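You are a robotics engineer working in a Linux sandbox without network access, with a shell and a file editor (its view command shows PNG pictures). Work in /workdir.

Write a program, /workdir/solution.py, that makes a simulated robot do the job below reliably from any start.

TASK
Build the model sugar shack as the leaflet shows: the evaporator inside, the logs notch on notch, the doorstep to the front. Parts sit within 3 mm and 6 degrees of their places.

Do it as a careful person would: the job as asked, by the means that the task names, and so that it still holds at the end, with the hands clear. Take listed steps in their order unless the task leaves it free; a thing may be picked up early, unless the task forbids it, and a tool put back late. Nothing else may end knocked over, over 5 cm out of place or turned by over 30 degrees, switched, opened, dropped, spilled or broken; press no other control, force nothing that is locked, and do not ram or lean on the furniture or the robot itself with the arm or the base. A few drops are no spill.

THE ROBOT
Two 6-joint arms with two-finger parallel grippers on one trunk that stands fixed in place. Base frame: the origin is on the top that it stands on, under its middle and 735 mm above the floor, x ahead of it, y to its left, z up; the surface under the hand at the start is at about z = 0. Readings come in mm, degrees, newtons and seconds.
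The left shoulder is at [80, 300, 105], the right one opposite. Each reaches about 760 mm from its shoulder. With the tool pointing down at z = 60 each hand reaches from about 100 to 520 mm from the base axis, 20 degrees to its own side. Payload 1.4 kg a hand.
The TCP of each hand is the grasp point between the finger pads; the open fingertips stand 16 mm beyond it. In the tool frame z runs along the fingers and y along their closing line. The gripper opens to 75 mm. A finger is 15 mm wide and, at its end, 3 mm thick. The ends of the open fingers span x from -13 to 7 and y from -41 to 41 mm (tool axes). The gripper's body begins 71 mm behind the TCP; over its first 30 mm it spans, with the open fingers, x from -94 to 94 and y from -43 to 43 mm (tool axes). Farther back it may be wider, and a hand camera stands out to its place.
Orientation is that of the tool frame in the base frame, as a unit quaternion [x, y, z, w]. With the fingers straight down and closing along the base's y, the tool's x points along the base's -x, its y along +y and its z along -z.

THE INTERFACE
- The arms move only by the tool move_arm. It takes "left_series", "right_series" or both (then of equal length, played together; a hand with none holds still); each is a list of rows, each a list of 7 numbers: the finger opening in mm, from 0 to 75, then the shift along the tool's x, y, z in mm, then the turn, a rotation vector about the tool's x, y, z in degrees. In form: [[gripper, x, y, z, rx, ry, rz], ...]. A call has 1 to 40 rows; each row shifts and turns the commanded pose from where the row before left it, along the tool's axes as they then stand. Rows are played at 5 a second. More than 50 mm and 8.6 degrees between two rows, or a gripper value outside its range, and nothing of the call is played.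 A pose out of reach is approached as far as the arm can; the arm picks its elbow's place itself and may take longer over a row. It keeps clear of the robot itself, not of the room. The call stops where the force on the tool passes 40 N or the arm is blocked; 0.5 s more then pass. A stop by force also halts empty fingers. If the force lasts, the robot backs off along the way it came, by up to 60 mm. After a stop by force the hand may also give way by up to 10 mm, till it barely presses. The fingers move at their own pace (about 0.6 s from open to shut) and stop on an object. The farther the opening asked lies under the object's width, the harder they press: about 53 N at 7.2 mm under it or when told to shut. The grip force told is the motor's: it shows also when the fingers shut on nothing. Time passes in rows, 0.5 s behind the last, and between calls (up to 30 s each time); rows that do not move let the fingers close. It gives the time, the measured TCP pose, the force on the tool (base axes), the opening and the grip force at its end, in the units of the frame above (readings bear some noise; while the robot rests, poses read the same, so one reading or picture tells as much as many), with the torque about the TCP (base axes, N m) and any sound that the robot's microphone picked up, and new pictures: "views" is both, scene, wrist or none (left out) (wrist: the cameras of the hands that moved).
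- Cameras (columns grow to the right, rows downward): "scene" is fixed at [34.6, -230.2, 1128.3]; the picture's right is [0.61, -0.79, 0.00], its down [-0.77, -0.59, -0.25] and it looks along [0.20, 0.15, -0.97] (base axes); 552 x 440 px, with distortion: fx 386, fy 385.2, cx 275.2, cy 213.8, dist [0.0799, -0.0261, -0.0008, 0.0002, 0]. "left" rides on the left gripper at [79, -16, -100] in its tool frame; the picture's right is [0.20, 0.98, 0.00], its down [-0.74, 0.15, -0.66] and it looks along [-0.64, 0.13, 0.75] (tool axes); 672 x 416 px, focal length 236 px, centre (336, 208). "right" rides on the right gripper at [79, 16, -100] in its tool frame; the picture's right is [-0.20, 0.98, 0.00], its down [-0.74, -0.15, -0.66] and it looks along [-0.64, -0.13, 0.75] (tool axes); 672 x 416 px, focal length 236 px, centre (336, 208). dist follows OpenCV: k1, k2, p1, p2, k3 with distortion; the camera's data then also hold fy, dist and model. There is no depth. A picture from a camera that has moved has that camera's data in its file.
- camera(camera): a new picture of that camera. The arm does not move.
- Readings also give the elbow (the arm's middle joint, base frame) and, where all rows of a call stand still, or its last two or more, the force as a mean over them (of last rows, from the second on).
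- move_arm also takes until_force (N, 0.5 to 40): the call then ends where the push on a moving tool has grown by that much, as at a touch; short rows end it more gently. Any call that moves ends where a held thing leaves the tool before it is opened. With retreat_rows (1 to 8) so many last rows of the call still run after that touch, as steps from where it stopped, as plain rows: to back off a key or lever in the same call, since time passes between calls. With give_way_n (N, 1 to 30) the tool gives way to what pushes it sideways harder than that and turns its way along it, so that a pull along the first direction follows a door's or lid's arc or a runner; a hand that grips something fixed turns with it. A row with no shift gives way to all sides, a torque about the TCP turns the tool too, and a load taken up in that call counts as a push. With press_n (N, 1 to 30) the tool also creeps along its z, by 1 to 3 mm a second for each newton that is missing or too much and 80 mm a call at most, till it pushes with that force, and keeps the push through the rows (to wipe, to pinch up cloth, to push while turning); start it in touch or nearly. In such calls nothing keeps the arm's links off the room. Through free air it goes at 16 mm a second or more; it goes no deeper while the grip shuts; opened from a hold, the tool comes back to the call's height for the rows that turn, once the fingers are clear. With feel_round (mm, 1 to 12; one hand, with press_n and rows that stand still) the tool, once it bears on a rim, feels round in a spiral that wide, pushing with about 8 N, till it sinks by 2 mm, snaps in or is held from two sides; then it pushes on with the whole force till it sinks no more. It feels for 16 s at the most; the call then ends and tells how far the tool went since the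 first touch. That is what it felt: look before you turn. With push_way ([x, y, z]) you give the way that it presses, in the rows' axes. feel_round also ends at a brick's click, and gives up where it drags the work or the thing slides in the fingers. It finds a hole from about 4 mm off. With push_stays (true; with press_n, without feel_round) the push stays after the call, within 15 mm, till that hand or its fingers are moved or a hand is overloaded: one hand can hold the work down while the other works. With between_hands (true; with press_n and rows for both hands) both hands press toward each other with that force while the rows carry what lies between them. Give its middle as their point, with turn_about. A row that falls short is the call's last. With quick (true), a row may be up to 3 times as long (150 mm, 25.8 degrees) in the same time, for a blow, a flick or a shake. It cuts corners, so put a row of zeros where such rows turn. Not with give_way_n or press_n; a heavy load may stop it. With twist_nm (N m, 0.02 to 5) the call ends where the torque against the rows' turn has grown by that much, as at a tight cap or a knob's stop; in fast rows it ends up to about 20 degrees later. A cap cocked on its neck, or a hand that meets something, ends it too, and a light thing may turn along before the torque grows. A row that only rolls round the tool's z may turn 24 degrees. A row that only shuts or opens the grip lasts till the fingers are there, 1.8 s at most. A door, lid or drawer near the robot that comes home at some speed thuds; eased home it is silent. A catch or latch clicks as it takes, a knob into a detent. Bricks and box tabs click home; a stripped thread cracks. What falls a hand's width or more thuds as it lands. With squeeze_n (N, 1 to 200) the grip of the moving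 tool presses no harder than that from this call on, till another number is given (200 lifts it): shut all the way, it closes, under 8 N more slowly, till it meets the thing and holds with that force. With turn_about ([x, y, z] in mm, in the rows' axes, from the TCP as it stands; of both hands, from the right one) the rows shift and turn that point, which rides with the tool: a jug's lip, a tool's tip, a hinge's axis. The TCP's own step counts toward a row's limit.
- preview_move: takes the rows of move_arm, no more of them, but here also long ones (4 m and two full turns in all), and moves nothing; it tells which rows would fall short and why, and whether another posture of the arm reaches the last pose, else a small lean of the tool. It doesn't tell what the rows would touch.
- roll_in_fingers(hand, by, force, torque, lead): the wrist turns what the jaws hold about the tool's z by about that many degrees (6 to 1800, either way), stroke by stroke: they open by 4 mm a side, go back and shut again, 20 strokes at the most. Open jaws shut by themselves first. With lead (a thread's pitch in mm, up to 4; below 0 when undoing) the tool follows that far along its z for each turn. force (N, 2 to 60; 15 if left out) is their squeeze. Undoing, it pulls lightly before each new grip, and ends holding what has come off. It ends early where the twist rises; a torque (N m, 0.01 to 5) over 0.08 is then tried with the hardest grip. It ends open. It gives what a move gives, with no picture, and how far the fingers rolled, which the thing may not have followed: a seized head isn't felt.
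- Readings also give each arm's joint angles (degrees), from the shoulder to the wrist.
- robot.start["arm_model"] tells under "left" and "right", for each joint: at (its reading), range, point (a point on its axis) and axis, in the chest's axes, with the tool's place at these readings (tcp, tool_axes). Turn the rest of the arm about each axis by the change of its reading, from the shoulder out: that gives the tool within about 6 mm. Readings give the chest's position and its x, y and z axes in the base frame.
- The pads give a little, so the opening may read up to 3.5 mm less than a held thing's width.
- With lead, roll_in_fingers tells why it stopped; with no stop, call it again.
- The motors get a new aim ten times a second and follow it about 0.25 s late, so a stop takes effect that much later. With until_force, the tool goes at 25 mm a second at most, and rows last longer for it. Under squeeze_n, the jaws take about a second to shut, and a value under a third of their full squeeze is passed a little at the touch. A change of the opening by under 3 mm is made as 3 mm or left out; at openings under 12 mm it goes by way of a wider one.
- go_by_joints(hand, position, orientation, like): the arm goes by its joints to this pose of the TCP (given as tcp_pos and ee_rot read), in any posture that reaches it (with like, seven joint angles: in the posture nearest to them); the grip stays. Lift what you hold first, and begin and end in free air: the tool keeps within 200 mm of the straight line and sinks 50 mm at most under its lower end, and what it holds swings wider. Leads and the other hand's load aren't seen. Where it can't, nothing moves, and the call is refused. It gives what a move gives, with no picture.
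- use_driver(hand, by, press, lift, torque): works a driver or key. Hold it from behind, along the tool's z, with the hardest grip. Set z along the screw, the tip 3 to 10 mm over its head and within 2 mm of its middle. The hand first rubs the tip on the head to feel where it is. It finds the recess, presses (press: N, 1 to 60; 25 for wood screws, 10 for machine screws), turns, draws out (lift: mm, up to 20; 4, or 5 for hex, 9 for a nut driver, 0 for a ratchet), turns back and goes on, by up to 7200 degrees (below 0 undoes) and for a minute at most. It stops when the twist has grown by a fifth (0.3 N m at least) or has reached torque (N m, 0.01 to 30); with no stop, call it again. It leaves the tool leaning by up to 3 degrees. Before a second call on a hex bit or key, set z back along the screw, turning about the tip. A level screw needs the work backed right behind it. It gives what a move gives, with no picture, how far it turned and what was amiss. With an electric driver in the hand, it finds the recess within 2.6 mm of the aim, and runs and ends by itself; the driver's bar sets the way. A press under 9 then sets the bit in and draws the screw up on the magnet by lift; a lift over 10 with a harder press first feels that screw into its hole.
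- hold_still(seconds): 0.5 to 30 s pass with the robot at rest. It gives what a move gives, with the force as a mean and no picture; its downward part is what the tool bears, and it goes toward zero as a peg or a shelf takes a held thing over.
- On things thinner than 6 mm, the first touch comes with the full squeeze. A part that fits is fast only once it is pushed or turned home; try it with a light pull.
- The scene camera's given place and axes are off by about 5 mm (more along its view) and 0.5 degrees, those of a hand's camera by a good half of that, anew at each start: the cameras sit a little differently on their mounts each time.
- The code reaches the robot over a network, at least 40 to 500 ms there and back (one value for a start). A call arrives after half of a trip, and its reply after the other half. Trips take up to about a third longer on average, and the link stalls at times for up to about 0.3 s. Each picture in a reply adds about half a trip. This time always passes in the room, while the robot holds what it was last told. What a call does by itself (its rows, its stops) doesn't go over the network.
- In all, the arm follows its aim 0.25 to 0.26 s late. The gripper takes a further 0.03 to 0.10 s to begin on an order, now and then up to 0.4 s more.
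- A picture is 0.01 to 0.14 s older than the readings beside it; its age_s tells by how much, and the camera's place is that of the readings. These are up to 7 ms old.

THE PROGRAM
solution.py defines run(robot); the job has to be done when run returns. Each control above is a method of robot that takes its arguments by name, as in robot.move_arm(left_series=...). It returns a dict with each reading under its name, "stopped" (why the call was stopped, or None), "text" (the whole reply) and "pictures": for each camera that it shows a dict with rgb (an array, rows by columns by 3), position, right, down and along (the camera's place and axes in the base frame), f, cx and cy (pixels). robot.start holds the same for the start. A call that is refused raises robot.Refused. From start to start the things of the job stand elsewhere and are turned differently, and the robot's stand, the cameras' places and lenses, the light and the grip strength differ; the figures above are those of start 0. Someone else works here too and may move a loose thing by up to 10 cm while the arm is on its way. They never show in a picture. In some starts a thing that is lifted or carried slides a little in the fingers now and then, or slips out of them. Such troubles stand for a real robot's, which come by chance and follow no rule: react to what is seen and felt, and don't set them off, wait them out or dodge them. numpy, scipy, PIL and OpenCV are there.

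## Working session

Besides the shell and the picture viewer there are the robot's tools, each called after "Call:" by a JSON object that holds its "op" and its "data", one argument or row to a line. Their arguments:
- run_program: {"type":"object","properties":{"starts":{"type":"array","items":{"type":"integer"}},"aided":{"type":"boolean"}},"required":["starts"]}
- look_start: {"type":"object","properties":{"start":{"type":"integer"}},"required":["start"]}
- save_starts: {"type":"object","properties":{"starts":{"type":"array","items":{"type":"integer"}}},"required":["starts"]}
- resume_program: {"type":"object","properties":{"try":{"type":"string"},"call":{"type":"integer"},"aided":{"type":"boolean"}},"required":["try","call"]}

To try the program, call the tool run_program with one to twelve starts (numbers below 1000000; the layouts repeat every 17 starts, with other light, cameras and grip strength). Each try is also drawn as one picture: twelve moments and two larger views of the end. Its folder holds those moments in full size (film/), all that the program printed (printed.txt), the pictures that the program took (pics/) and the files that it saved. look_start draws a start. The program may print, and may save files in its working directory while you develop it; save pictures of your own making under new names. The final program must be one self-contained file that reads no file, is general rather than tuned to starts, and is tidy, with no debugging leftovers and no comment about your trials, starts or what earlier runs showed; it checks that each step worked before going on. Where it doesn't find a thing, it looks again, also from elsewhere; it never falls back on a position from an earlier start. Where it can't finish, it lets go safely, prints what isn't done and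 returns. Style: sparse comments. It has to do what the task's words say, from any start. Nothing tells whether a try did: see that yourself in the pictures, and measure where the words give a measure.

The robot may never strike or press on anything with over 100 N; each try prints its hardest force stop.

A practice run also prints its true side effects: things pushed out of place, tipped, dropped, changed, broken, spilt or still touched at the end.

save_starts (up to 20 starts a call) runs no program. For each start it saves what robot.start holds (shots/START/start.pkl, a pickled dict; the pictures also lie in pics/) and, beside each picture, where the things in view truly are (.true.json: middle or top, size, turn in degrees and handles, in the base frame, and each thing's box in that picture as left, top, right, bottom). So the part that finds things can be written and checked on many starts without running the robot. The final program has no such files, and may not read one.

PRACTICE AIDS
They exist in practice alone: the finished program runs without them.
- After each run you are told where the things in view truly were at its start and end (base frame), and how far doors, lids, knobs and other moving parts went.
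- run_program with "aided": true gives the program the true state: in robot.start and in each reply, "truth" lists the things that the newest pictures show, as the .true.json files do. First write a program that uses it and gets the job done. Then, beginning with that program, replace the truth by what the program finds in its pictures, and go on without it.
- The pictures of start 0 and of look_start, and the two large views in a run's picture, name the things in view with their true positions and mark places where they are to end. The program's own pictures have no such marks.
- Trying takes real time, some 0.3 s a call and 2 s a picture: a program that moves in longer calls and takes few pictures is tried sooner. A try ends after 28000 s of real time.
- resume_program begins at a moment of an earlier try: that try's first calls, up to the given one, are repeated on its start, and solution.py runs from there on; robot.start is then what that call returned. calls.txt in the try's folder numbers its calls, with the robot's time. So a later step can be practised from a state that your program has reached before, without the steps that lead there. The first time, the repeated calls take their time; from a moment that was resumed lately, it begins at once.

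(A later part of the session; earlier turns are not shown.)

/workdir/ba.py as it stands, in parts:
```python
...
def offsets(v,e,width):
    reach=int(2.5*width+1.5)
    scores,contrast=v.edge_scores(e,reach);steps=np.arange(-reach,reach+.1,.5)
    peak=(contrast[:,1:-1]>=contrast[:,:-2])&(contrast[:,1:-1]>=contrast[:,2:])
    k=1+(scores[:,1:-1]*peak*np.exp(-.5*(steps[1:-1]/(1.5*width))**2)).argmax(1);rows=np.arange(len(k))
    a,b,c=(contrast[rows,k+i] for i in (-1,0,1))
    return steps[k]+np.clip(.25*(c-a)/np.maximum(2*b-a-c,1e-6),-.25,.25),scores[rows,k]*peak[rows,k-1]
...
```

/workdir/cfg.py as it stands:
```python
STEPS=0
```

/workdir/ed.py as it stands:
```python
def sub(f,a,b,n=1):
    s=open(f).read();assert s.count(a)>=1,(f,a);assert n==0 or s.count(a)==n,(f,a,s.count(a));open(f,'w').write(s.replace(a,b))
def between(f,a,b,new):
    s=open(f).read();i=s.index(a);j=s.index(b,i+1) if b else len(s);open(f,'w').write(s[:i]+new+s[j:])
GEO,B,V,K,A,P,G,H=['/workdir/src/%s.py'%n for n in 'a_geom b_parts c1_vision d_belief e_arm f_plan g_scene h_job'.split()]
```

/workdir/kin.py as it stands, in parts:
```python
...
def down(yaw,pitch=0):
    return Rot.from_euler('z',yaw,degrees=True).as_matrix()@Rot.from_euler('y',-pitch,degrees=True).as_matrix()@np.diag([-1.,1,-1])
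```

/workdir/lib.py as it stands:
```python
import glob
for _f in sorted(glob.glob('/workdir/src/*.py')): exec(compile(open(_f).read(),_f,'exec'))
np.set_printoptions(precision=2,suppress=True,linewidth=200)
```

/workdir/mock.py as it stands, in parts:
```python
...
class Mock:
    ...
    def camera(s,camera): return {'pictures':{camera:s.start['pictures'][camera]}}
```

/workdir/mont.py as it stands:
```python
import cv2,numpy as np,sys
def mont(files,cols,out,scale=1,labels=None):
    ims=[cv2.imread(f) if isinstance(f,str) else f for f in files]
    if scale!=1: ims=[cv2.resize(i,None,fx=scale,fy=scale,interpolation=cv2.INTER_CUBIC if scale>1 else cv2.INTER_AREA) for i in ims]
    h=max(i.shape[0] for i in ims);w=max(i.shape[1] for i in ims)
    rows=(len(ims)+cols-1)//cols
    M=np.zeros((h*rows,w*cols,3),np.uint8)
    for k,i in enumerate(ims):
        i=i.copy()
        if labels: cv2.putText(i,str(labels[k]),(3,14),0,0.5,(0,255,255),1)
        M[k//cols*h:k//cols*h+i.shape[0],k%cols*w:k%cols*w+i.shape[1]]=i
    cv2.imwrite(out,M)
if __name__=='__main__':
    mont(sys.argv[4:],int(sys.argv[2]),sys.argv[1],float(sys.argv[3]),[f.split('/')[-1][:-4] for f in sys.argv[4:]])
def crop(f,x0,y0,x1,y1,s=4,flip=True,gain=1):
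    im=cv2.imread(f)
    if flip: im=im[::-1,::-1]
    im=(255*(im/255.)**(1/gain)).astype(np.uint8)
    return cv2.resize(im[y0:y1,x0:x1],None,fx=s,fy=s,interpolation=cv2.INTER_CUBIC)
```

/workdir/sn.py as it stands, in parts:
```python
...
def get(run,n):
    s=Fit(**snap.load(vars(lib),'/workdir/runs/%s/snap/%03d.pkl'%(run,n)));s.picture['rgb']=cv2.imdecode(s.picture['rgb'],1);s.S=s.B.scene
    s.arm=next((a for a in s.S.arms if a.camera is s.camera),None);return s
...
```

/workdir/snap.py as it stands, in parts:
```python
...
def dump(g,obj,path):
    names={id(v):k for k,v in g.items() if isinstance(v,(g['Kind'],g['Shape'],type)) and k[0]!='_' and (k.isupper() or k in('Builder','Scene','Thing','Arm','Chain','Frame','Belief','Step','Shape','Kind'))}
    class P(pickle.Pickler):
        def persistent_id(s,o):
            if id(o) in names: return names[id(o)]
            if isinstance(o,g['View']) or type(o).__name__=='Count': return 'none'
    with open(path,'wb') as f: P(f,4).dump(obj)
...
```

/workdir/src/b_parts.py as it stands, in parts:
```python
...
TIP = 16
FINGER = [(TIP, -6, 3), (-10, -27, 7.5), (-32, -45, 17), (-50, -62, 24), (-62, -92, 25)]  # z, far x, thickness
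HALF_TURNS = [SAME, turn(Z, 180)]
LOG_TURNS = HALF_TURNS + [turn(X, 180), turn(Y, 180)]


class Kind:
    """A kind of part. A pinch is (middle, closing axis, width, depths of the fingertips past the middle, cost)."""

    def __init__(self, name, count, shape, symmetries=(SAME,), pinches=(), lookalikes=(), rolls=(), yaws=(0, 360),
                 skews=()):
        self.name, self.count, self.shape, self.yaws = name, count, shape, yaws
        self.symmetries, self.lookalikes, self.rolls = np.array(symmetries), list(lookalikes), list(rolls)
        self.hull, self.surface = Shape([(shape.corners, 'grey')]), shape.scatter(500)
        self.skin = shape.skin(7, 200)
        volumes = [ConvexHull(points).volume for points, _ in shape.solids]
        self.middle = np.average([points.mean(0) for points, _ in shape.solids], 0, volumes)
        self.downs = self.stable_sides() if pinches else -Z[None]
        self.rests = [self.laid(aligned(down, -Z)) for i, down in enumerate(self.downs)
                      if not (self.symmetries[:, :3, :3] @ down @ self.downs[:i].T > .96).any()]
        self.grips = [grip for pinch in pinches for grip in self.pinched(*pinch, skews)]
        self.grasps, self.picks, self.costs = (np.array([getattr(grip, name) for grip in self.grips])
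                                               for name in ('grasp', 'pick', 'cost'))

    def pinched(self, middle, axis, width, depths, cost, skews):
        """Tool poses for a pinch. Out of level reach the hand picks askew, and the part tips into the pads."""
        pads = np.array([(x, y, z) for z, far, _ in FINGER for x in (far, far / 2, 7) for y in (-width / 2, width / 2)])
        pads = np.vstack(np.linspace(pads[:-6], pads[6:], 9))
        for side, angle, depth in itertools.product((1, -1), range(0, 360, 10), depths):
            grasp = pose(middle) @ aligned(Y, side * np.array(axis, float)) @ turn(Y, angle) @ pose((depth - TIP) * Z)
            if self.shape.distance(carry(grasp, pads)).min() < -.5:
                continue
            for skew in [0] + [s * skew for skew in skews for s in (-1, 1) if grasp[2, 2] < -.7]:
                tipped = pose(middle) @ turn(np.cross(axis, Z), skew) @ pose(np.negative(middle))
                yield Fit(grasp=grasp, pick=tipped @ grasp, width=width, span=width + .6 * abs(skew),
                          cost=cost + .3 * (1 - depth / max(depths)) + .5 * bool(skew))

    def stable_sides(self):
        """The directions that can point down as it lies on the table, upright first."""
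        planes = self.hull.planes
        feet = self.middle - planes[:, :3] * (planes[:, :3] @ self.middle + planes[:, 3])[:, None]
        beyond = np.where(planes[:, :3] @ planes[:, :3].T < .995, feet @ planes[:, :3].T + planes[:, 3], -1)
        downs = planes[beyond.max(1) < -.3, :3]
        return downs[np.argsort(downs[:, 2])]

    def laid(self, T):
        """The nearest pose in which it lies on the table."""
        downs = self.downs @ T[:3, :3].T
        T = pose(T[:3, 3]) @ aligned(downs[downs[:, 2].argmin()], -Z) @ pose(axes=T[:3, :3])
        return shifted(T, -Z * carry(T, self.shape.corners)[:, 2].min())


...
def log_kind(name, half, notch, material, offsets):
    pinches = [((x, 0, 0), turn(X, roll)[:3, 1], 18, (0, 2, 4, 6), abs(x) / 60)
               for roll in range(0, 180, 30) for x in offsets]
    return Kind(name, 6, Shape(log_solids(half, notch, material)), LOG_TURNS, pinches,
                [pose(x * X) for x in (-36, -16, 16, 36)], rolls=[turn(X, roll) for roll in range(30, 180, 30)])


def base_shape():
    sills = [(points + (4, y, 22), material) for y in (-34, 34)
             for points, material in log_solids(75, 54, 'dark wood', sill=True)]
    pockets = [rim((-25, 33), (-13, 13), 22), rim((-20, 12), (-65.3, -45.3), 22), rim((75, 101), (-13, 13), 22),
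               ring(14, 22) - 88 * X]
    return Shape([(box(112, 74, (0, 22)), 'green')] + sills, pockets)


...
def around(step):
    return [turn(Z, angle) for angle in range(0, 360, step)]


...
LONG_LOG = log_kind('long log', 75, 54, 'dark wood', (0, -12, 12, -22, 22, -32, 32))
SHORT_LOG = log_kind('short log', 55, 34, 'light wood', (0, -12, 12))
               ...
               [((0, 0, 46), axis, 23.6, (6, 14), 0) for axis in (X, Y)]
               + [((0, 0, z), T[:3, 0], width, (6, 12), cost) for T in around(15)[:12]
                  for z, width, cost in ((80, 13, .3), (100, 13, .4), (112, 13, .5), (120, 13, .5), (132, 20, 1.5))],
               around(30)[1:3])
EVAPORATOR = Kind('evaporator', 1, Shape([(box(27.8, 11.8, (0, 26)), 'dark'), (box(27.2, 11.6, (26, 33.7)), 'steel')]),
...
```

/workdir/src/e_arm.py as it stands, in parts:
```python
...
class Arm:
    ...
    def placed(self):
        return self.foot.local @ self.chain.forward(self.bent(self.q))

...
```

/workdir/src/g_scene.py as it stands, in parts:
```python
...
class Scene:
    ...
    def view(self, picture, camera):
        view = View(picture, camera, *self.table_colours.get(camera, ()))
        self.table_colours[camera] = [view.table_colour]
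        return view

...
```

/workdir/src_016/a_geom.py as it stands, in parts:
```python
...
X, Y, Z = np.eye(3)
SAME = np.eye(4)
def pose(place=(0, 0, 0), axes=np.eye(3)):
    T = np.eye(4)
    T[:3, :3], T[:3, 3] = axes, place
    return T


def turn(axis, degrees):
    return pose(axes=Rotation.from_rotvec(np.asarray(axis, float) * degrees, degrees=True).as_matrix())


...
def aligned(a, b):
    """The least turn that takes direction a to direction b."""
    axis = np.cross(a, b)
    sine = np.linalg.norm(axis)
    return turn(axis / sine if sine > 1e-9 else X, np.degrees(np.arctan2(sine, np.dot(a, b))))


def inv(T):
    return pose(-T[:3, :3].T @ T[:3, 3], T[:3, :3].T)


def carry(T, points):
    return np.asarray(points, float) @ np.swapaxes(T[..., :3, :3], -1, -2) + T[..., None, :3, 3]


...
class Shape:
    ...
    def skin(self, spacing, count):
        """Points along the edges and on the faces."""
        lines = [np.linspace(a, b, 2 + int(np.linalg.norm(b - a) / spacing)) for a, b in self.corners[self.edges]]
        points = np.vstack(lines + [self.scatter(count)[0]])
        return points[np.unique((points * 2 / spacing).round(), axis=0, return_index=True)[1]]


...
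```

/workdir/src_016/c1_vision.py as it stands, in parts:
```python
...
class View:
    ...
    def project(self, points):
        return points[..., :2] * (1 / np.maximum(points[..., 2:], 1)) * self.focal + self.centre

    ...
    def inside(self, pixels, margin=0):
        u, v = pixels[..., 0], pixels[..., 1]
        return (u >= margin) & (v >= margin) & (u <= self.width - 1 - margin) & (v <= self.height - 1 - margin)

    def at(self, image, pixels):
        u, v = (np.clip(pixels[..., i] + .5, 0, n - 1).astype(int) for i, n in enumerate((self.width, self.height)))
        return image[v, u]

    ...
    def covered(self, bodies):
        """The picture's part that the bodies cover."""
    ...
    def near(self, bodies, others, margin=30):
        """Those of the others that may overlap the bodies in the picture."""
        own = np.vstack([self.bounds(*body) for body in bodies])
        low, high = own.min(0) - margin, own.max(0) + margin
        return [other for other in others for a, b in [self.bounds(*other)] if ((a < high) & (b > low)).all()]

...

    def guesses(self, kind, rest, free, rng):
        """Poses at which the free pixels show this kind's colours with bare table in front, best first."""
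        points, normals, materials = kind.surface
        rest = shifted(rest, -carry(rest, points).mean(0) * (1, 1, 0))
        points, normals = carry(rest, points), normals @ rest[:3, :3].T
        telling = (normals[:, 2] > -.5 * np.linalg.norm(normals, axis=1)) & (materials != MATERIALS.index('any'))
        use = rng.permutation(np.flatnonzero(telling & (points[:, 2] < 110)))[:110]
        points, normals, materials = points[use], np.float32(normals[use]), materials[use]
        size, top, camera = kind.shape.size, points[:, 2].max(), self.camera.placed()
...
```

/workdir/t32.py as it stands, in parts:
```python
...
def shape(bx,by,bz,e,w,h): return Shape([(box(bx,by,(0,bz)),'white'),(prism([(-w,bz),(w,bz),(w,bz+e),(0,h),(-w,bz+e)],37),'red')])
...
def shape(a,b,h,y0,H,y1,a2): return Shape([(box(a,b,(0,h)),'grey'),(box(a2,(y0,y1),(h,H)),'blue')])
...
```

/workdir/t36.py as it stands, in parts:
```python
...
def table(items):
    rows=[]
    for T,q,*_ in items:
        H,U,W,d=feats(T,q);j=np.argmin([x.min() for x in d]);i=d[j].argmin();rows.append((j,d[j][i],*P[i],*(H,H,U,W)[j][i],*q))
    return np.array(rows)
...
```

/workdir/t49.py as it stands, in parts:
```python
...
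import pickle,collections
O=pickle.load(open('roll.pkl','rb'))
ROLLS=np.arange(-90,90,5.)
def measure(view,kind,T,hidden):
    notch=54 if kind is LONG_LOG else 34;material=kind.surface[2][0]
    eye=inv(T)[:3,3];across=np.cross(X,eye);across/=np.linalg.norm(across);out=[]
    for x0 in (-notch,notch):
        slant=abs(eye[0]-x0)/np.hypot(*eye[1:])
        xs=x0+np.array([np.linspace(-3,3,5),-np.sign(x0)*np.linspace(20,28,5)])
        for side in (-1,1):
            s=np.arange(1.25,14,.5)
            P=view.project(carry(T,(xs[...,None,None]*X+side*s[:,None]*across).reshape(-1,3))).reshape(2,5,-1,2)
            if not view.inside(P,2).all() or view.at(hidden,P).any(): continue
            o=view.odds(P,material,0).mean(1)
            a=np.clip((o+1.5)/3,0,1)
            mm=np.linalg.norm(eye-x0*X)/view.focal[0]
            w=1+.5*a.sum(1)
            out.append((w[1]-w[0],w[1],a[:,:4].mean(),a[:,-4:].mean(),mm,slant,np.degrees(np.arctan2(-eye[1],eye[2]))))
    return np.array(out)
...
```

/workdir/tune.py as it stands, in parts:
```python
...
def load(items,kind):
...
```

```bash
cd /workdir && sed -i 's/xs=x0+np.array(\[np.linspace(-3,3,5),-np.sign(x0)\*np.linspace(20,28,5)\])/xs=x0+np.array([np.linspace(-3,3,6),(-18,-16,-14,14,16,18)])/; s/reshape(2,5,-1,2)/reshape(2,6,-1,2)/; s/np.degrees(np.arctan2(-eye\[1\],eye\[2\]))))/np.degrees(np.arctan2(-eye[1],eye[2])),side*across[2]))/' t49.py && python3 t49.py && cat > t50.py <<'EOF'
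import numpy as np,cv2
np.set_printoptions(precision=2,suppress=True,linewidth=200)
R=np.load('roll.npy');L,tilt,ind,body,core,out,mm,slant,psi,up,p1,p2=R.T
good=(core>.8)&(out<.2)&(abs(body-9.3)<1.5)
P=lambda v:(len(v),np.percentile(v,[2,16,50,84,98])) if len(v) else ''
for l in (0,1):
  for lo,hi in ((0,.7),(.7,1.1),(1.1,1.6),(1.6,3)):
    a=(L==l)&(mm>lo)&(mm<=hi)&(tilt<2);k=a&good
    print(l,lo,hi,a.sum(),'flat',*P((ind-p1)[k&(p1<.2)]),'upper',*P((ind-p1)[k&(p1>.5)&(up>0)]),'lower',*P((ind-p1)[k&(p1>.5)&(up<0)]))
k=good&(tilt>30)&(tilt<150)&(mm<1.1)
print(*P(np.where(abs(ind-p1)<abs(ind-p2),ind-p1,ind-p2)[k]))
k=good&(tilt<2)&(p1>1.2)&(mm<1.4)
print(R[k][:40])
EOF
python3 t50.py
```

```text
0 0 0.7 175 flat 158 [-0.58 -0.21  0.05  0.47  1.01] upper lower
0 0.7 1.1 258 flat 204 [-0.9  -0.26  0.03  0.42  1.01] upper 6 [0.13 0.2  0.25 0.38 0.54] lower 8 [-0.84 -0.69  0.13  0.2   0.99]
0 1.1 1.6 185 flat 141 [-1.23 -0.39 -0.02  0.28  0.64] upper 13 [-0.01  0.17  0.35  0.62  2.17] lower 15 [-1.38 -1.27 -0.35  0.47  0.81]
0 1.6 3 843 flat 535 [-1.06 -0.5   0.08  0.58  1.17] upper 89 [-0.87 -0.35  0.15  0.71  1.05] lower 84 [-2.65 -1.04 -0.26  0.38  0.72]
1 0 0.7 177 flat 128 [-1.4  -0.24 -0.04  0.16  0.5 ] upper lower
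1 0.7 1.1 429 flat 202 [-0.95 -0.46 -0.11  0.3   0.65] upper 32 [-0.01  0.17  0.39  0.62  0.86] lower 13 [-2.51 -1.91 -0.89 -0.32  0.06]
1 1.1 1.6 296 flat 134 [-1.13 -0.55 -0.16  0.17  0.61] upper 46 [0.   0.14 0.41 0.64 1.03] lower 18 [-2.81 -2.39 -1.98 -0.49 -0.1 ]
1 1.6 3 929 flat 662 [-1.58 -0.69 -0.21  0.21  0.67] upper 13 [-0.01  0.17  0.39  0.56  0.6 ] lower 8 [-3.17 -2.67 -0.56 -0.21  0.2 ]
90 [-4.48 -1.35 -0.37  0.11  0.47]
[[  1.     0.     1.61   8.63   1.     0.     1.18   0.41 -61.52   0.88   1.33   1.33]
 [  1.     0.    -0.49  10.03   1.     0.     1.17   0.01  64.33  -0.9    1.57   1.57]
 [  1.     0.     1.97   8.65   1.     0.     1.3    0.23 -63.16   0.89   1.47   1.47]
 [  1.     0.     1.4    8.9    1.     0.     1.1    0.36  60.35   0.87   1.23   1.23]
 [  1.     0.    -1.1   10.63   1.     0.05   1.08   0.27 -60.75  -0.87   1.27   1.27]
 [  1.     0.    -1.05  10.46   1.     0.01   1.12   0.11 -62.72  -0.89   1.43   1.43]
 [  1.     0.     2.18   9.04   1.     0.     1.3    0.08 -66.82   0.92   1.8    1.8 ]
 [  1.     0.     0.23  10.3    1.     0.     1.18   0.57 -60.39  -0.87   1.24   1.24]
 [  1.     0.     1.73   9.16   1.     0.     1.14   0.38  61.32   0.88   1.31   1.31]
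 [  1.     0.     0.27   9.47   1.     0.     1.14   0.38  61.32  -0.88   1.31   1.31]
 [  1.     0.    -1.09  10.18   1.     0.     1.14   0.21 -63.27  -0.89   1.48   1.48]
 [  1.     0.    -0.61  10.59   1.     0.     1.32   0.63 -63.27  -0.89   1.48   1.48]
 [  1.     0.     1.34   9.22   1.     0.     1.27   0.52  60.05   0.87   1.21   1.21]
 [  1.     0.    -1.08  10.72   1.     0.08   1.27   0.52  60.05  -0.87   1.21   1.21]
 [  1.     0.    -0.89  10.65   1.     0.01   1.27   0.32 -69.34  -0.94   2.04   2.04]
 [  1.     0.     2.4    9.66   1.     0.08   1.02   0.24  64.27   0.9    1.56   1.56]
 [  1.     0.    -0.99  10.18   1.     0.01   1.02   0.24  64.27  -0.9    1.56   1.56]
 [  1.     0.     1.81   8.53   1.     0.     1.24   0.88  62.31   0.89   1.39   1.39]
 [  0.     0.     2.35   8.96   1.     0.     1.23   0.   -69.36  -0.94   2.04   2.04]
 [  0.     0.     2.16   8.87   1.     0.     1.23   0.   -69.36   0.94   2.04   2.04]
 [  0.     0.     2.29   9.12   1.     0.     1.12   0.26 -66.48  -0.92   1.76   1.76]
 [  0.     0.     2.71   8.93   1.     0.     1.12   0.26 -66.48   0.92   1.76   1.76]
 [  0.     0.     2.26   9.13   1.     0.     1.3    0.07 -69.82   0.94   2.09   2.09]
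 [  0.     0.     2.03   8.84   1.     0.     1.3    0.26 -69.28  -0.94   2.03   2.03]
 [  1.     0.     2.28   8.83   1.     0.     1.21   0.34 -63.97   0.9    1.54   1.54]
 [  1.     0.     1.79   8.89   1.     0.     1.31   0.83 -60.99   0.87   1.28   1.28]
 [  1.     0.     1.72   8.82   1.     0.     1.32   0.83 -60.59   0.87   1.25   1.25]
 [  1.     0.     1.7    8.89   1.     0.     1.19   0.24 -61.34   0.88   1.31   1.31]
 [  1.     0.     1.66   8.81   1.     0.     1.14   0.17 -60.53   0.87   1.25   1.25]
 [  1.     0.     2.14   8.8    1.     0.     1.4    0.58  66.08   0.91   1.73   1.73]
 [  0.     0.     1.81   9.     1.     0.     1.39   0.28 -63.05   0.89   1.46   1.46]
 [  1.     0.     1.39   8.89   1.     0.     1.28   0.5   61.16   0.88   1.3    1.3 ]
 [  1.     0.    -0.5   10.47   1.     0.     1.15   0.18 -62.97  -0.89   1.45   1.45]
 [  1.     0.     2.74   9.62   1.     0.03   1.27   0.4  -64.08   0.9    1.55   1.55]]
```

```bash
cd /workdir && cat > t51.py <<'EOF'
import re,glob,sys,numpy as np,collections
R=collections.defaultdict(list)
for d in sorted(sum([glob.glob('runs/%s*'%a) for a in sys.argv[1:]],[])):
    last={}
    for l in open(d+'/trace.txt'):
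        if l.startswith('  TRUTH base'):
            for m in re.finditer(r' (\d+):(-?\d+),(-?\d+),(-?\d+)',l): last[int(m[1])]=[int(v) for v in m.groups()[1:]]
    for k,v in last.items():
        if abs(v[2])<2 or k>15: R[k].append(v)
for k in sorted(R): v=np.array(R[k]);print(k,len(v),v.mean(0).round(1),v.std(0).round(1),np.linalg.norm(v,axis=1).max().round(1))
EOF
python3 t51.py 022; cat plantest.py; cat mocktest.py; cat t42.py
```

```text
1 1 [-1.  0. -1.] [0. 0. 0.] 1.4
2 11 [0.3 0.1 0. ] [0.4 0.5 0. ] 1.0
3 11 [0.5 0.  0. ] [0.5 0.7 0. ] 1.4
4 11 [ 0.1 -0.3  0. ] [0.5 0.4 0. ] 1.4
5 11 [ 0.3 -0.1  0. ] [0.6 0.8 0. ] 2.0
6 11 [0.  0.3 0. ] [0.4 0.9 0. ] 2.0
7 11 [0.3 0.1 0. ] [0.6 0.9 0. ] 2.0
8 11 [0.1 0.3 0. ] [0.7 0.7 0. ] 2.2
9 11 [0.5 0.2 0. ] [0.8 0.7 0. ] 2.2
10 11 [-0.1  0.5  0. ] [0.8 1.  0. ] 3.6
11 11 [ 0.2 -0.2  0. ] [0.9 0.7 0. ] 2.0
12 8 [-0.4  0.4 -0.8] [1.  0.9 0.4] 3.0
13 8 [ 0.2  0.4 -0.8] [1.  1.  0.4] 3.0
14 7 [-0.1  0.6 -0.1] [1.1 0.9 0.3] 2.8
15 7 [-0.3  0.3 -0.1] [1.2 0.7 0.3] 2.4
16 6 [-0.7  0.5  0. ] [0.7 1.  0. ] 2.2
17 3 [0. 0. 0.] [0.8 0.8 0. ] 1.4
import os;os.environ['OMP_NUM_THREADS']='1';os.environ['OPENBLAS_NUM_THREADS']='1'
from replay import *
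from multiprocessing import Pool
def setup(i):
    S=Scene(Fake(geo.load(i)));L=pickle.load(open(f'shots/{i}/things.pkl','rb'))
    for k in KINDS:
        for n,T,e in sorted([l for l in L if l[0]==k.name],key=lambda l:-l[2])[:k.count]:
            t=Thing(S.belief,k);t.lay(T,1,1);t.evidence=5;S.things.append(t)
    return S
def f(i):
    S=setup(i);base=S.all_of(BASE)[0];out=[];t0=time.time()
    obst=lambda arm,thing: Obstacles([(STAND_ZONE,SAME)]+S.bodies([thing])+S.arms[S.arms[0] is arm].link_bodies(LINK_ZONES,S.arms[S.arms[0] is arm].parking))
    for st in leaflet_steps():
        src={t:t.placed() for t in S.loose(st.kind)}
        g=GripPlanner(S.arms,st.kind,obst).best(src,base.placed()@st.seat,base.placed()[:3,:3]@st.away)
        t=g.thing if g else list(src)[0]
        if g:
            out.append('%s%s%.1f%s'%(st.kind.name[:2],g.arm.side[0].upper(),g.cost,'~%d'%round((g.span-g.width)/.6) if g.span>g.width else ''))
        else: out.append(st.kind.name[:2]+'-XXX')
        t.parent,t.local=base,st.seat
    print('%2d'%i,' '.join(out),'%.0fs'%(time.time()-t0),flush=True)
if __name__=='__main__':
    with Pool(2) as p: p.map(f,[int(a) for a in sys.argv[1:]] or range(17),1)
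import os,sys;os.environ['OMP_NUM_THREADS']='1';os.environ['OPENBLAS_NUM_THREADS']='1'
import mock,lib,pickle,numpy as np,cv2
from multiprocessing import Pool
def f(i):
    g={};exec(compile(open('/workdir/solution.py').read(),'/workdir/solution.py','exec'),g)
    R=mock.Mock(i);L=pickle.load(open(f'/workdir/shots/{i}/things.pkl','rb'));os.makedirs(f'/tmp/mock{i}',exist_ok=True);os.chdir(f'/tmp/mock{i}')
    Scene=g['Scene'];rgb=np.zeros((8,8,3))
    def observe(s,picture,camera,kinds=(),focus=()):
        if not s.things:
            for k in g['KINDS']:
                for n,T,e in sorted([l for l in L if l[0]==k.name],key=lambda l:-l[2])[:k.count] or [(0,lib.pose((560,-110,0))@lib.turn(lib.Z,-90),0)]:
                    t=g['Thing'](s.belief,k);t.lay(T,1,1);t.evidence=5;s.things.append(t)
        v=g['Fit'](rgb=rgb,camera=camera)
        for t in s.things: t.seen_in=v
        return v
    Scene.observe=observe;Scene.calibrate=lambda *a:None;Scene.follow_held=lambda *a:None;Scene.check_seat=lambda *a:True;Scene.match=lambda *a:None
    take=g['Builder'].take
    def t(s,gr,*a): R.block=gr.width-1;return take(s,gr,*a)
    g['Builder'].take=t
    exec(open('/workdir/spy.py').read().replace("exec(open('/workdir/cfg.py').read(),cfg)","0"),g);g['spy_run'](R);os.chdir('/workdir')
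    T=open(f'/tmp/mock{i}/trace.txt').read().split('\n')
    print(i,[l for l in T if 'TROUBLE' in l or 'END' in l],[l.split()[1] for l in T if 'PLAN' in l and 'spot None' not in l],'max plan cpu',max(float(l.split()[-1]) for l in T if 'PLAN' in l),flush=True)
if __name__=='__main__':
    with Pool(2) as p: p.map(f,[int(a) for a in sys.argv[1:]] or range(17),1)
from plantest import *
def probe(i):
    S=setup(i);base=S.all_of(BASE)[0];out=[]
    obst=lambda arm,thing: Obstacles([(STAND_ZONE,SAME)]+S.bodies([thing])+S.arms[S.arms[0] is arm].link_bodies(LINK_ZONES,S.arms[S.arms[0] is arm].parking))
    for st in leaflet_steps():
        kind=st.kind;src={t:t.placed() for t in S.loose(kind)};goal=base.placed()@st.seat;away=base.placed()[:3,:3]@st.away
        g=GripPlanner(S.arms,kind,obst).best(src,goal,away)
        t=g.thing if g else list(src)[0]
        if not g:
            for arm in S.arms:
                for name,T,G,op,aw in [('goal',goal@np.repeat(kind.symmetries,1,0)[:,None],kind.grasps,LEAVING,away)]+[('pick',th.placed()[None,None],kind.picks,TAKING,0*Z) for th in src]:
                    tools=(T@G).reshape(-1,4,4);c=reach_costs(arm,tools)+np.tile(kind.costs,len(T));ks=[k for k in np.argsort(c) if c[k]<np.inf]
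                    th=t if name=='goal' else next(x for x in src if np.allclose(x.placed(),T[0,0]))
                    O=obst(arm,th);seen=set();res=[]
                    for k in ks:
                        key=tools[k].round(2).tobytes()+bytes(1);key=(tools[k].round(1)+0.).tobytes()
                        if key in seen: continue
                        seen.add(key);gr=kind.grips[k%len(G)]
                        a=access(arm,kind,T[k//len(G),0],G[k%len(G)],(gr.width if name=='goal' else gr.span)+op,O,aw)
                        if a.room: res.append((round(a.room,1),round(c[k],1)))
                        if len(res)>30: break
                    out.append('  %s %s %s at %s n%d/%d %s'%(kind.name,arm.side,name,T[0,0][:2,3].round(),len(res),len(seen),[(float(a),float(b)) for a,b in sorted(res)[::-1][:3]]))
        t.parent,t.local=base,st.seat
    print(i,*out,sep='\n',flush=True)
if __name__=='__main__':
    with Pool(2) as p: p.map(probe,[int(a) for a in sys.argv[1:]],1)
```

```bash
cd /workdir && cp -r src src_022 && cat > e1.py <<'EOF'
from ed import *
sub(B,'''    """A kind of part. A pinch is (middle, closing axis, width, depths of the fingertips past the middle, cost)."""

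    def __init__(self, name, count, shape, symmetries=(SAME,), pinches=(), lookalikes=(), rolls=(), yaws=(0, 360),
                 skews=()):
        self.name, self.count, self.shape, self.yaws = name, count, shape, yaws
        self.symmetries, self.lookalikes, self.rolls = np.array(symmetries), list(lookalikes), list(rolls)
''','''    """A kind of part. A pinch is (middle, closing axis, width, depths of the fingertips past the middle, cost)."""

    def __init__(self, name, count, shape, symmetries=(SAME,), pinches=(), lookalikes=(), skews=(), notch=0,
                 yaws=(0, 360)):
        self.name, self.count, self.shape, self.notch, self.yaws = name, count, shape, notch, yaws
        self.symmetries, self.lookalikes = np.array(symmetries), list(lookalikes)
''')
sub(B,'''        self.skin = shape.skin(7, 200)
''','''        self.skin, self.fine_skin = shape.skin(7, 200), shape.skin(4, 600)
''')
between(B,'''        pads = np.array([(x, y, z) for z, far''','''            for skew in [0]''','''        levels, reaches = np.array(FINGER)[::-1, :2].T
        for side, angle in itertools.product((1, -1), range(0, 360, 10)):
            centred = pose(middle) @ aligned(Y, side * np.array(axis, float)) @ turn(Y, angle)
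            x, y, z = carry(inv(centred), self.fine_skin).T
            for depth in depths:
                level = z + TIP - depth
                if ((abs(y) > width / 2 + .5) & (level < TIP + 1) & (x < 8) & (x > np.interp(level, levels, reaches) - 1)).any():
                    continue
                grasp = centred @ pose((depth - TIP) * Z)
''')
between(B,'''            for skew in [0]''','''    def stable_sides''','''                for skew in [0] + [s * skew for skew in skews for s in (-1, 1) if grasp[2, 2] < -.7]:
                    tipped = pose(middle) @ turn(np.cross(axis, Z), skew) @ pose(np.negative(middle))
                    yield Fit(grasp=grasp, pick=tipped @ grasp, width=width, span=width + .6 * abs(skew),
                              cost=cost + .3 * (1 - depth / max(depths)) + .5 * bool(skew))

''')
sub(B,'''        self.downs = self.stable_sides() if pinches else -Z[None]
''','''        self.downs = np.array([-Z, Y]) if notch else self.stable_sides() if pinches else -Z[None]
''')
sub(B,'''        """The nearest pose in which it lies on the table."""
        downs = self.downs @ T[:3, :3].T
''','''        """The nearest pose in which it lies on the table; a log may have rolled by any angle."""
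        downs = (T[:3, 0] * T[2, 0] - Z)[None] if self.notch else self.downs @ T[:3, :3].T
''')
sub(B,'''               for roll in range(0, 180, 30) for x in offsets]
''','''               for roll in range(0, 180, 10) for x in offsets[:3 if roll else None]]
''')
sub(B,"rolls=[turn(X, roll) for roll in range(30, 180, 30)])","notch=notch)")
sub(B,'''               + [((0, 0, z), T[:3, 0], width, (6, 12), cost) for T in around(15)[:12]
                  for z, width, cost in ((80, 13, .3), (100, 13, .4), (112, 13, .5), (120, 13, .5), (132, 20, 1.5))],
''','''               + [((0, 0, z), T[:3, 0], width, depths, cost) for T in around(15)[:12] for z, width, depths, cost in
                  ((80, 13, (6, 12), .3), (100, 13, (6, 12), .4), (115, 13, (6, 12), .5), (132, 20, (5, 10), 1.5))],
''')
sub(B,"LOG_TURNS = HALF_TURNS + [turn(X, 180), turn(Y, 180)]\n","LOG_TURNS = HALF_TURNS + [turn(X, 180), turn(Y, 180)]\nROLLS = np.arange(-90, 90, 5)\n")
sub(B,'''def base_shape():''','''def roll_of(T):
    """How far a log has rolled from lying with its notches up and down."""
    return (np.degrees(np.arctan2(T[2, 1], T[2, 2])) + 90) % 180 - 90


def notch_outline(eye, x):
    """How far the outline of a log draws in at its notch at x, for each roll; the eye is in its unrolled frame."""
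    aslant = abs((np.degrees(np.arctan2(-eye[..., 1:2], eye[..., 2:])) - ROLLS + 90) % 180 - 90)
    hollow = 8.5 * np.hypot(eye[..., 1:2], eye[..., 2:]) / (abs(eye[..., :1] - x) + 1)
    return 9 - np.maximum(9 * np.cos(np.radians(np.clip(aslant - 27, 0, 60))), np.sqrt(np.maximum(81 - hollow ** 2, 0)))


def base_shape():''')
sub(V,'''    def guesses(self''','''    def roll_odds(self, kind, T, hiders):
        """Log odds of each roll of a log, from its outline at the notches. The side toward its shadow counts less."""
        level = T @ turn(X, -roll_of(self.camera.placed() @ T))
        eye, odds = inv(level)[:3, 3], np.zeros(len(ROLLS))
        hidden = self.covered(self.near([(kind.shape, T)], hiders))
        across = np.cross(X, eye) / np.hypot(*eye[1:])
        stations = np.array([(-3, -2, -.5, .5, 2, 3), (-18, -16, -14, 14, 16, 18)])[..., None, None]
        for x, side in itertools.product((-kind.notch, kind.notch), (across, -across)):
            pixels = self.project(carry(level, (x + stations) * X + np.arange(1.25, 14, .5)[:, None] * side))
            wood = np.clip(self.odds(pixels, kind.surface[2][0], 0).mean(1) / 3 + .5, 0, 1)
            neck, body = 1 + wood.sum(1) / 2
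            if self.inside(pixels, 2).all() and not self.at(hidden, pixels).any() and abs(body - 9.3) < 1.5:
                doubt = (.25 + .25 * np.linalg.norm(eye - x * X) / self.focal[0]) * (1 + 5 * max(-side[2], 0) ** 2)
                off = (body - neck - notch_outline(eye, x)) / (doubt + 5 * wood[:, -4:].mean())
                odds -= 1.5 * np.log1p(off ** 2 / 3)
        return odds

    def guesses(self''')
EOF
python3 e1.py && cat > t52.py <<'EOF'
from sn import *
import pickle,collections
O=pickle.load(open('roll.pkl','rb'));last=None;E=collections.defaultdict(list)
for o in O:
    if (o['run'],o['n'])!=last: s=get(o['run'],o['n']);view=s.S.view(s.picture,s.camera);last=o['run'],o['n']
    kind=LONG_LOG if 'long' in o['kind'] else SHORT_LOG
    hid=np.unpackbits(o['hid']).reshape(208,336).repeat(2,0).repeat(2,1);view.covered=lambda b:hid
    T=o['T'];W=o['W']
    if W[1,0]+.3*W[0,0]<0: T=T@turn(Z,180)
    E[o['run'],round(o['centre'][0]/8),round(o['centre'][1]/8),round(o['tilt']/4)*4].append((o['n'],view.roll_odds(kind,T,[]),o['focus']))
pickle.dump(dict(E),open('roll2.pkl','wb'))
EOF
time python3 t52.py; cat > t53.py <<'EOF'
import pickle,numpy as np
np.set_printoptions(precision=1,suppress=True,linewidth=200)
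E=pickle.load(open('roll2.pkl','rb'));ROLLS=np.arange(-90,90,5);worst=[];single=[];sure=[]
for k,v in E.items():
    c=np.cumsum([x[1] for x in v],0)
    if k[3]==0:
        worst.append((c.max(1)-c[:,18]).max());single+=[x[1].max()-x[1][18] for x in v if x[2]]
        p=np.exp(c[-1]-c[-1].max()+2.5*(ROLLS==0));sure.append(p[16:21].sum()/p.sum())
        if worst[-1]>4: print(k,len(v),'wrong by',worst[-1].round(1),ROLLS[c.argmax(1)])
    else: print(k,[(x[0],int(ROLLS[x[1].argmax()]),round(float(x[1].max()-x[1][18]))) for x in v if x[2]][:4],ROLLS[c.argmax(1)][:12],(c.max(1)-c[:,18])[:12].round())
print(len(worst),np.percentile(worst,[50,90,99,100]),np.percentile(single,[50,90,99,100]),np.percentile(sure,[1,10,50,90])*100)
EOF
python3 t53.py | cut -c1-260
```

```text
('022_start10', 56, 27, 88) [(79, -65, 10), (81, 70, 9)] [ 35 -70 -70 -70] [ 1. 10. 11. 18.]
('022_start10', 28, -14, 88) [(99, 60, 2)] [-80 -80 -80] [10. 11. 13.]
('022_start15', 44, 26, 68) [(101, -65, 3), (108, -65, 4)] [ 10 -65 -65 -65 -65 -65 -65 -65 -65 -65 -65 -65] [ 0.  3.  3.  3.  9. 13. 13. 13. 13. 13. 14. 18.]
('022_start15', 34, 31, 84) [(103, 80, 8), (106, 55, 5), (118, -80, 6), (123, 45, 1)] [-50 -90 -85 -90 -85 -85 -80 -75 -80 -80 -80 -80] [ 4.  7.  8. 15. 20. 23. 26. 32. 31. 32. 37. 43.]
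('022_start16', 29, 30, 96) [(57, 60, 6), (64, -75, 3), (81, 60, 6), (83, 60, 5)] [ 55 -75 -75 -75 -80 -75 -75 -80 -80 -80 -80 -80] [ 4.  7.  8.  7.  8. 13. 19. 20. 20. 21. 22. 23.]
('022_start16', 20, 36, 80) [(92, 75, 5), (98, 75, 3), (101, -90, 5), (103, 75, 5)] [-65  80  80  80  80  80  80  80  80  75  75  75] [ 8. 11. 15. 16. 16. 19. 27. 29. 33. 34. 36. 39.]
('022_start16', 28, -15, 80) [] [-75] [0.]
148 [0.2 1.  1.9 3.1] [0.  0.3 1.4 2.9] [52.2 67.3 89.8 99.7]
real	0m11.798s
user	0m11.108s
sys	0m0.279s
```

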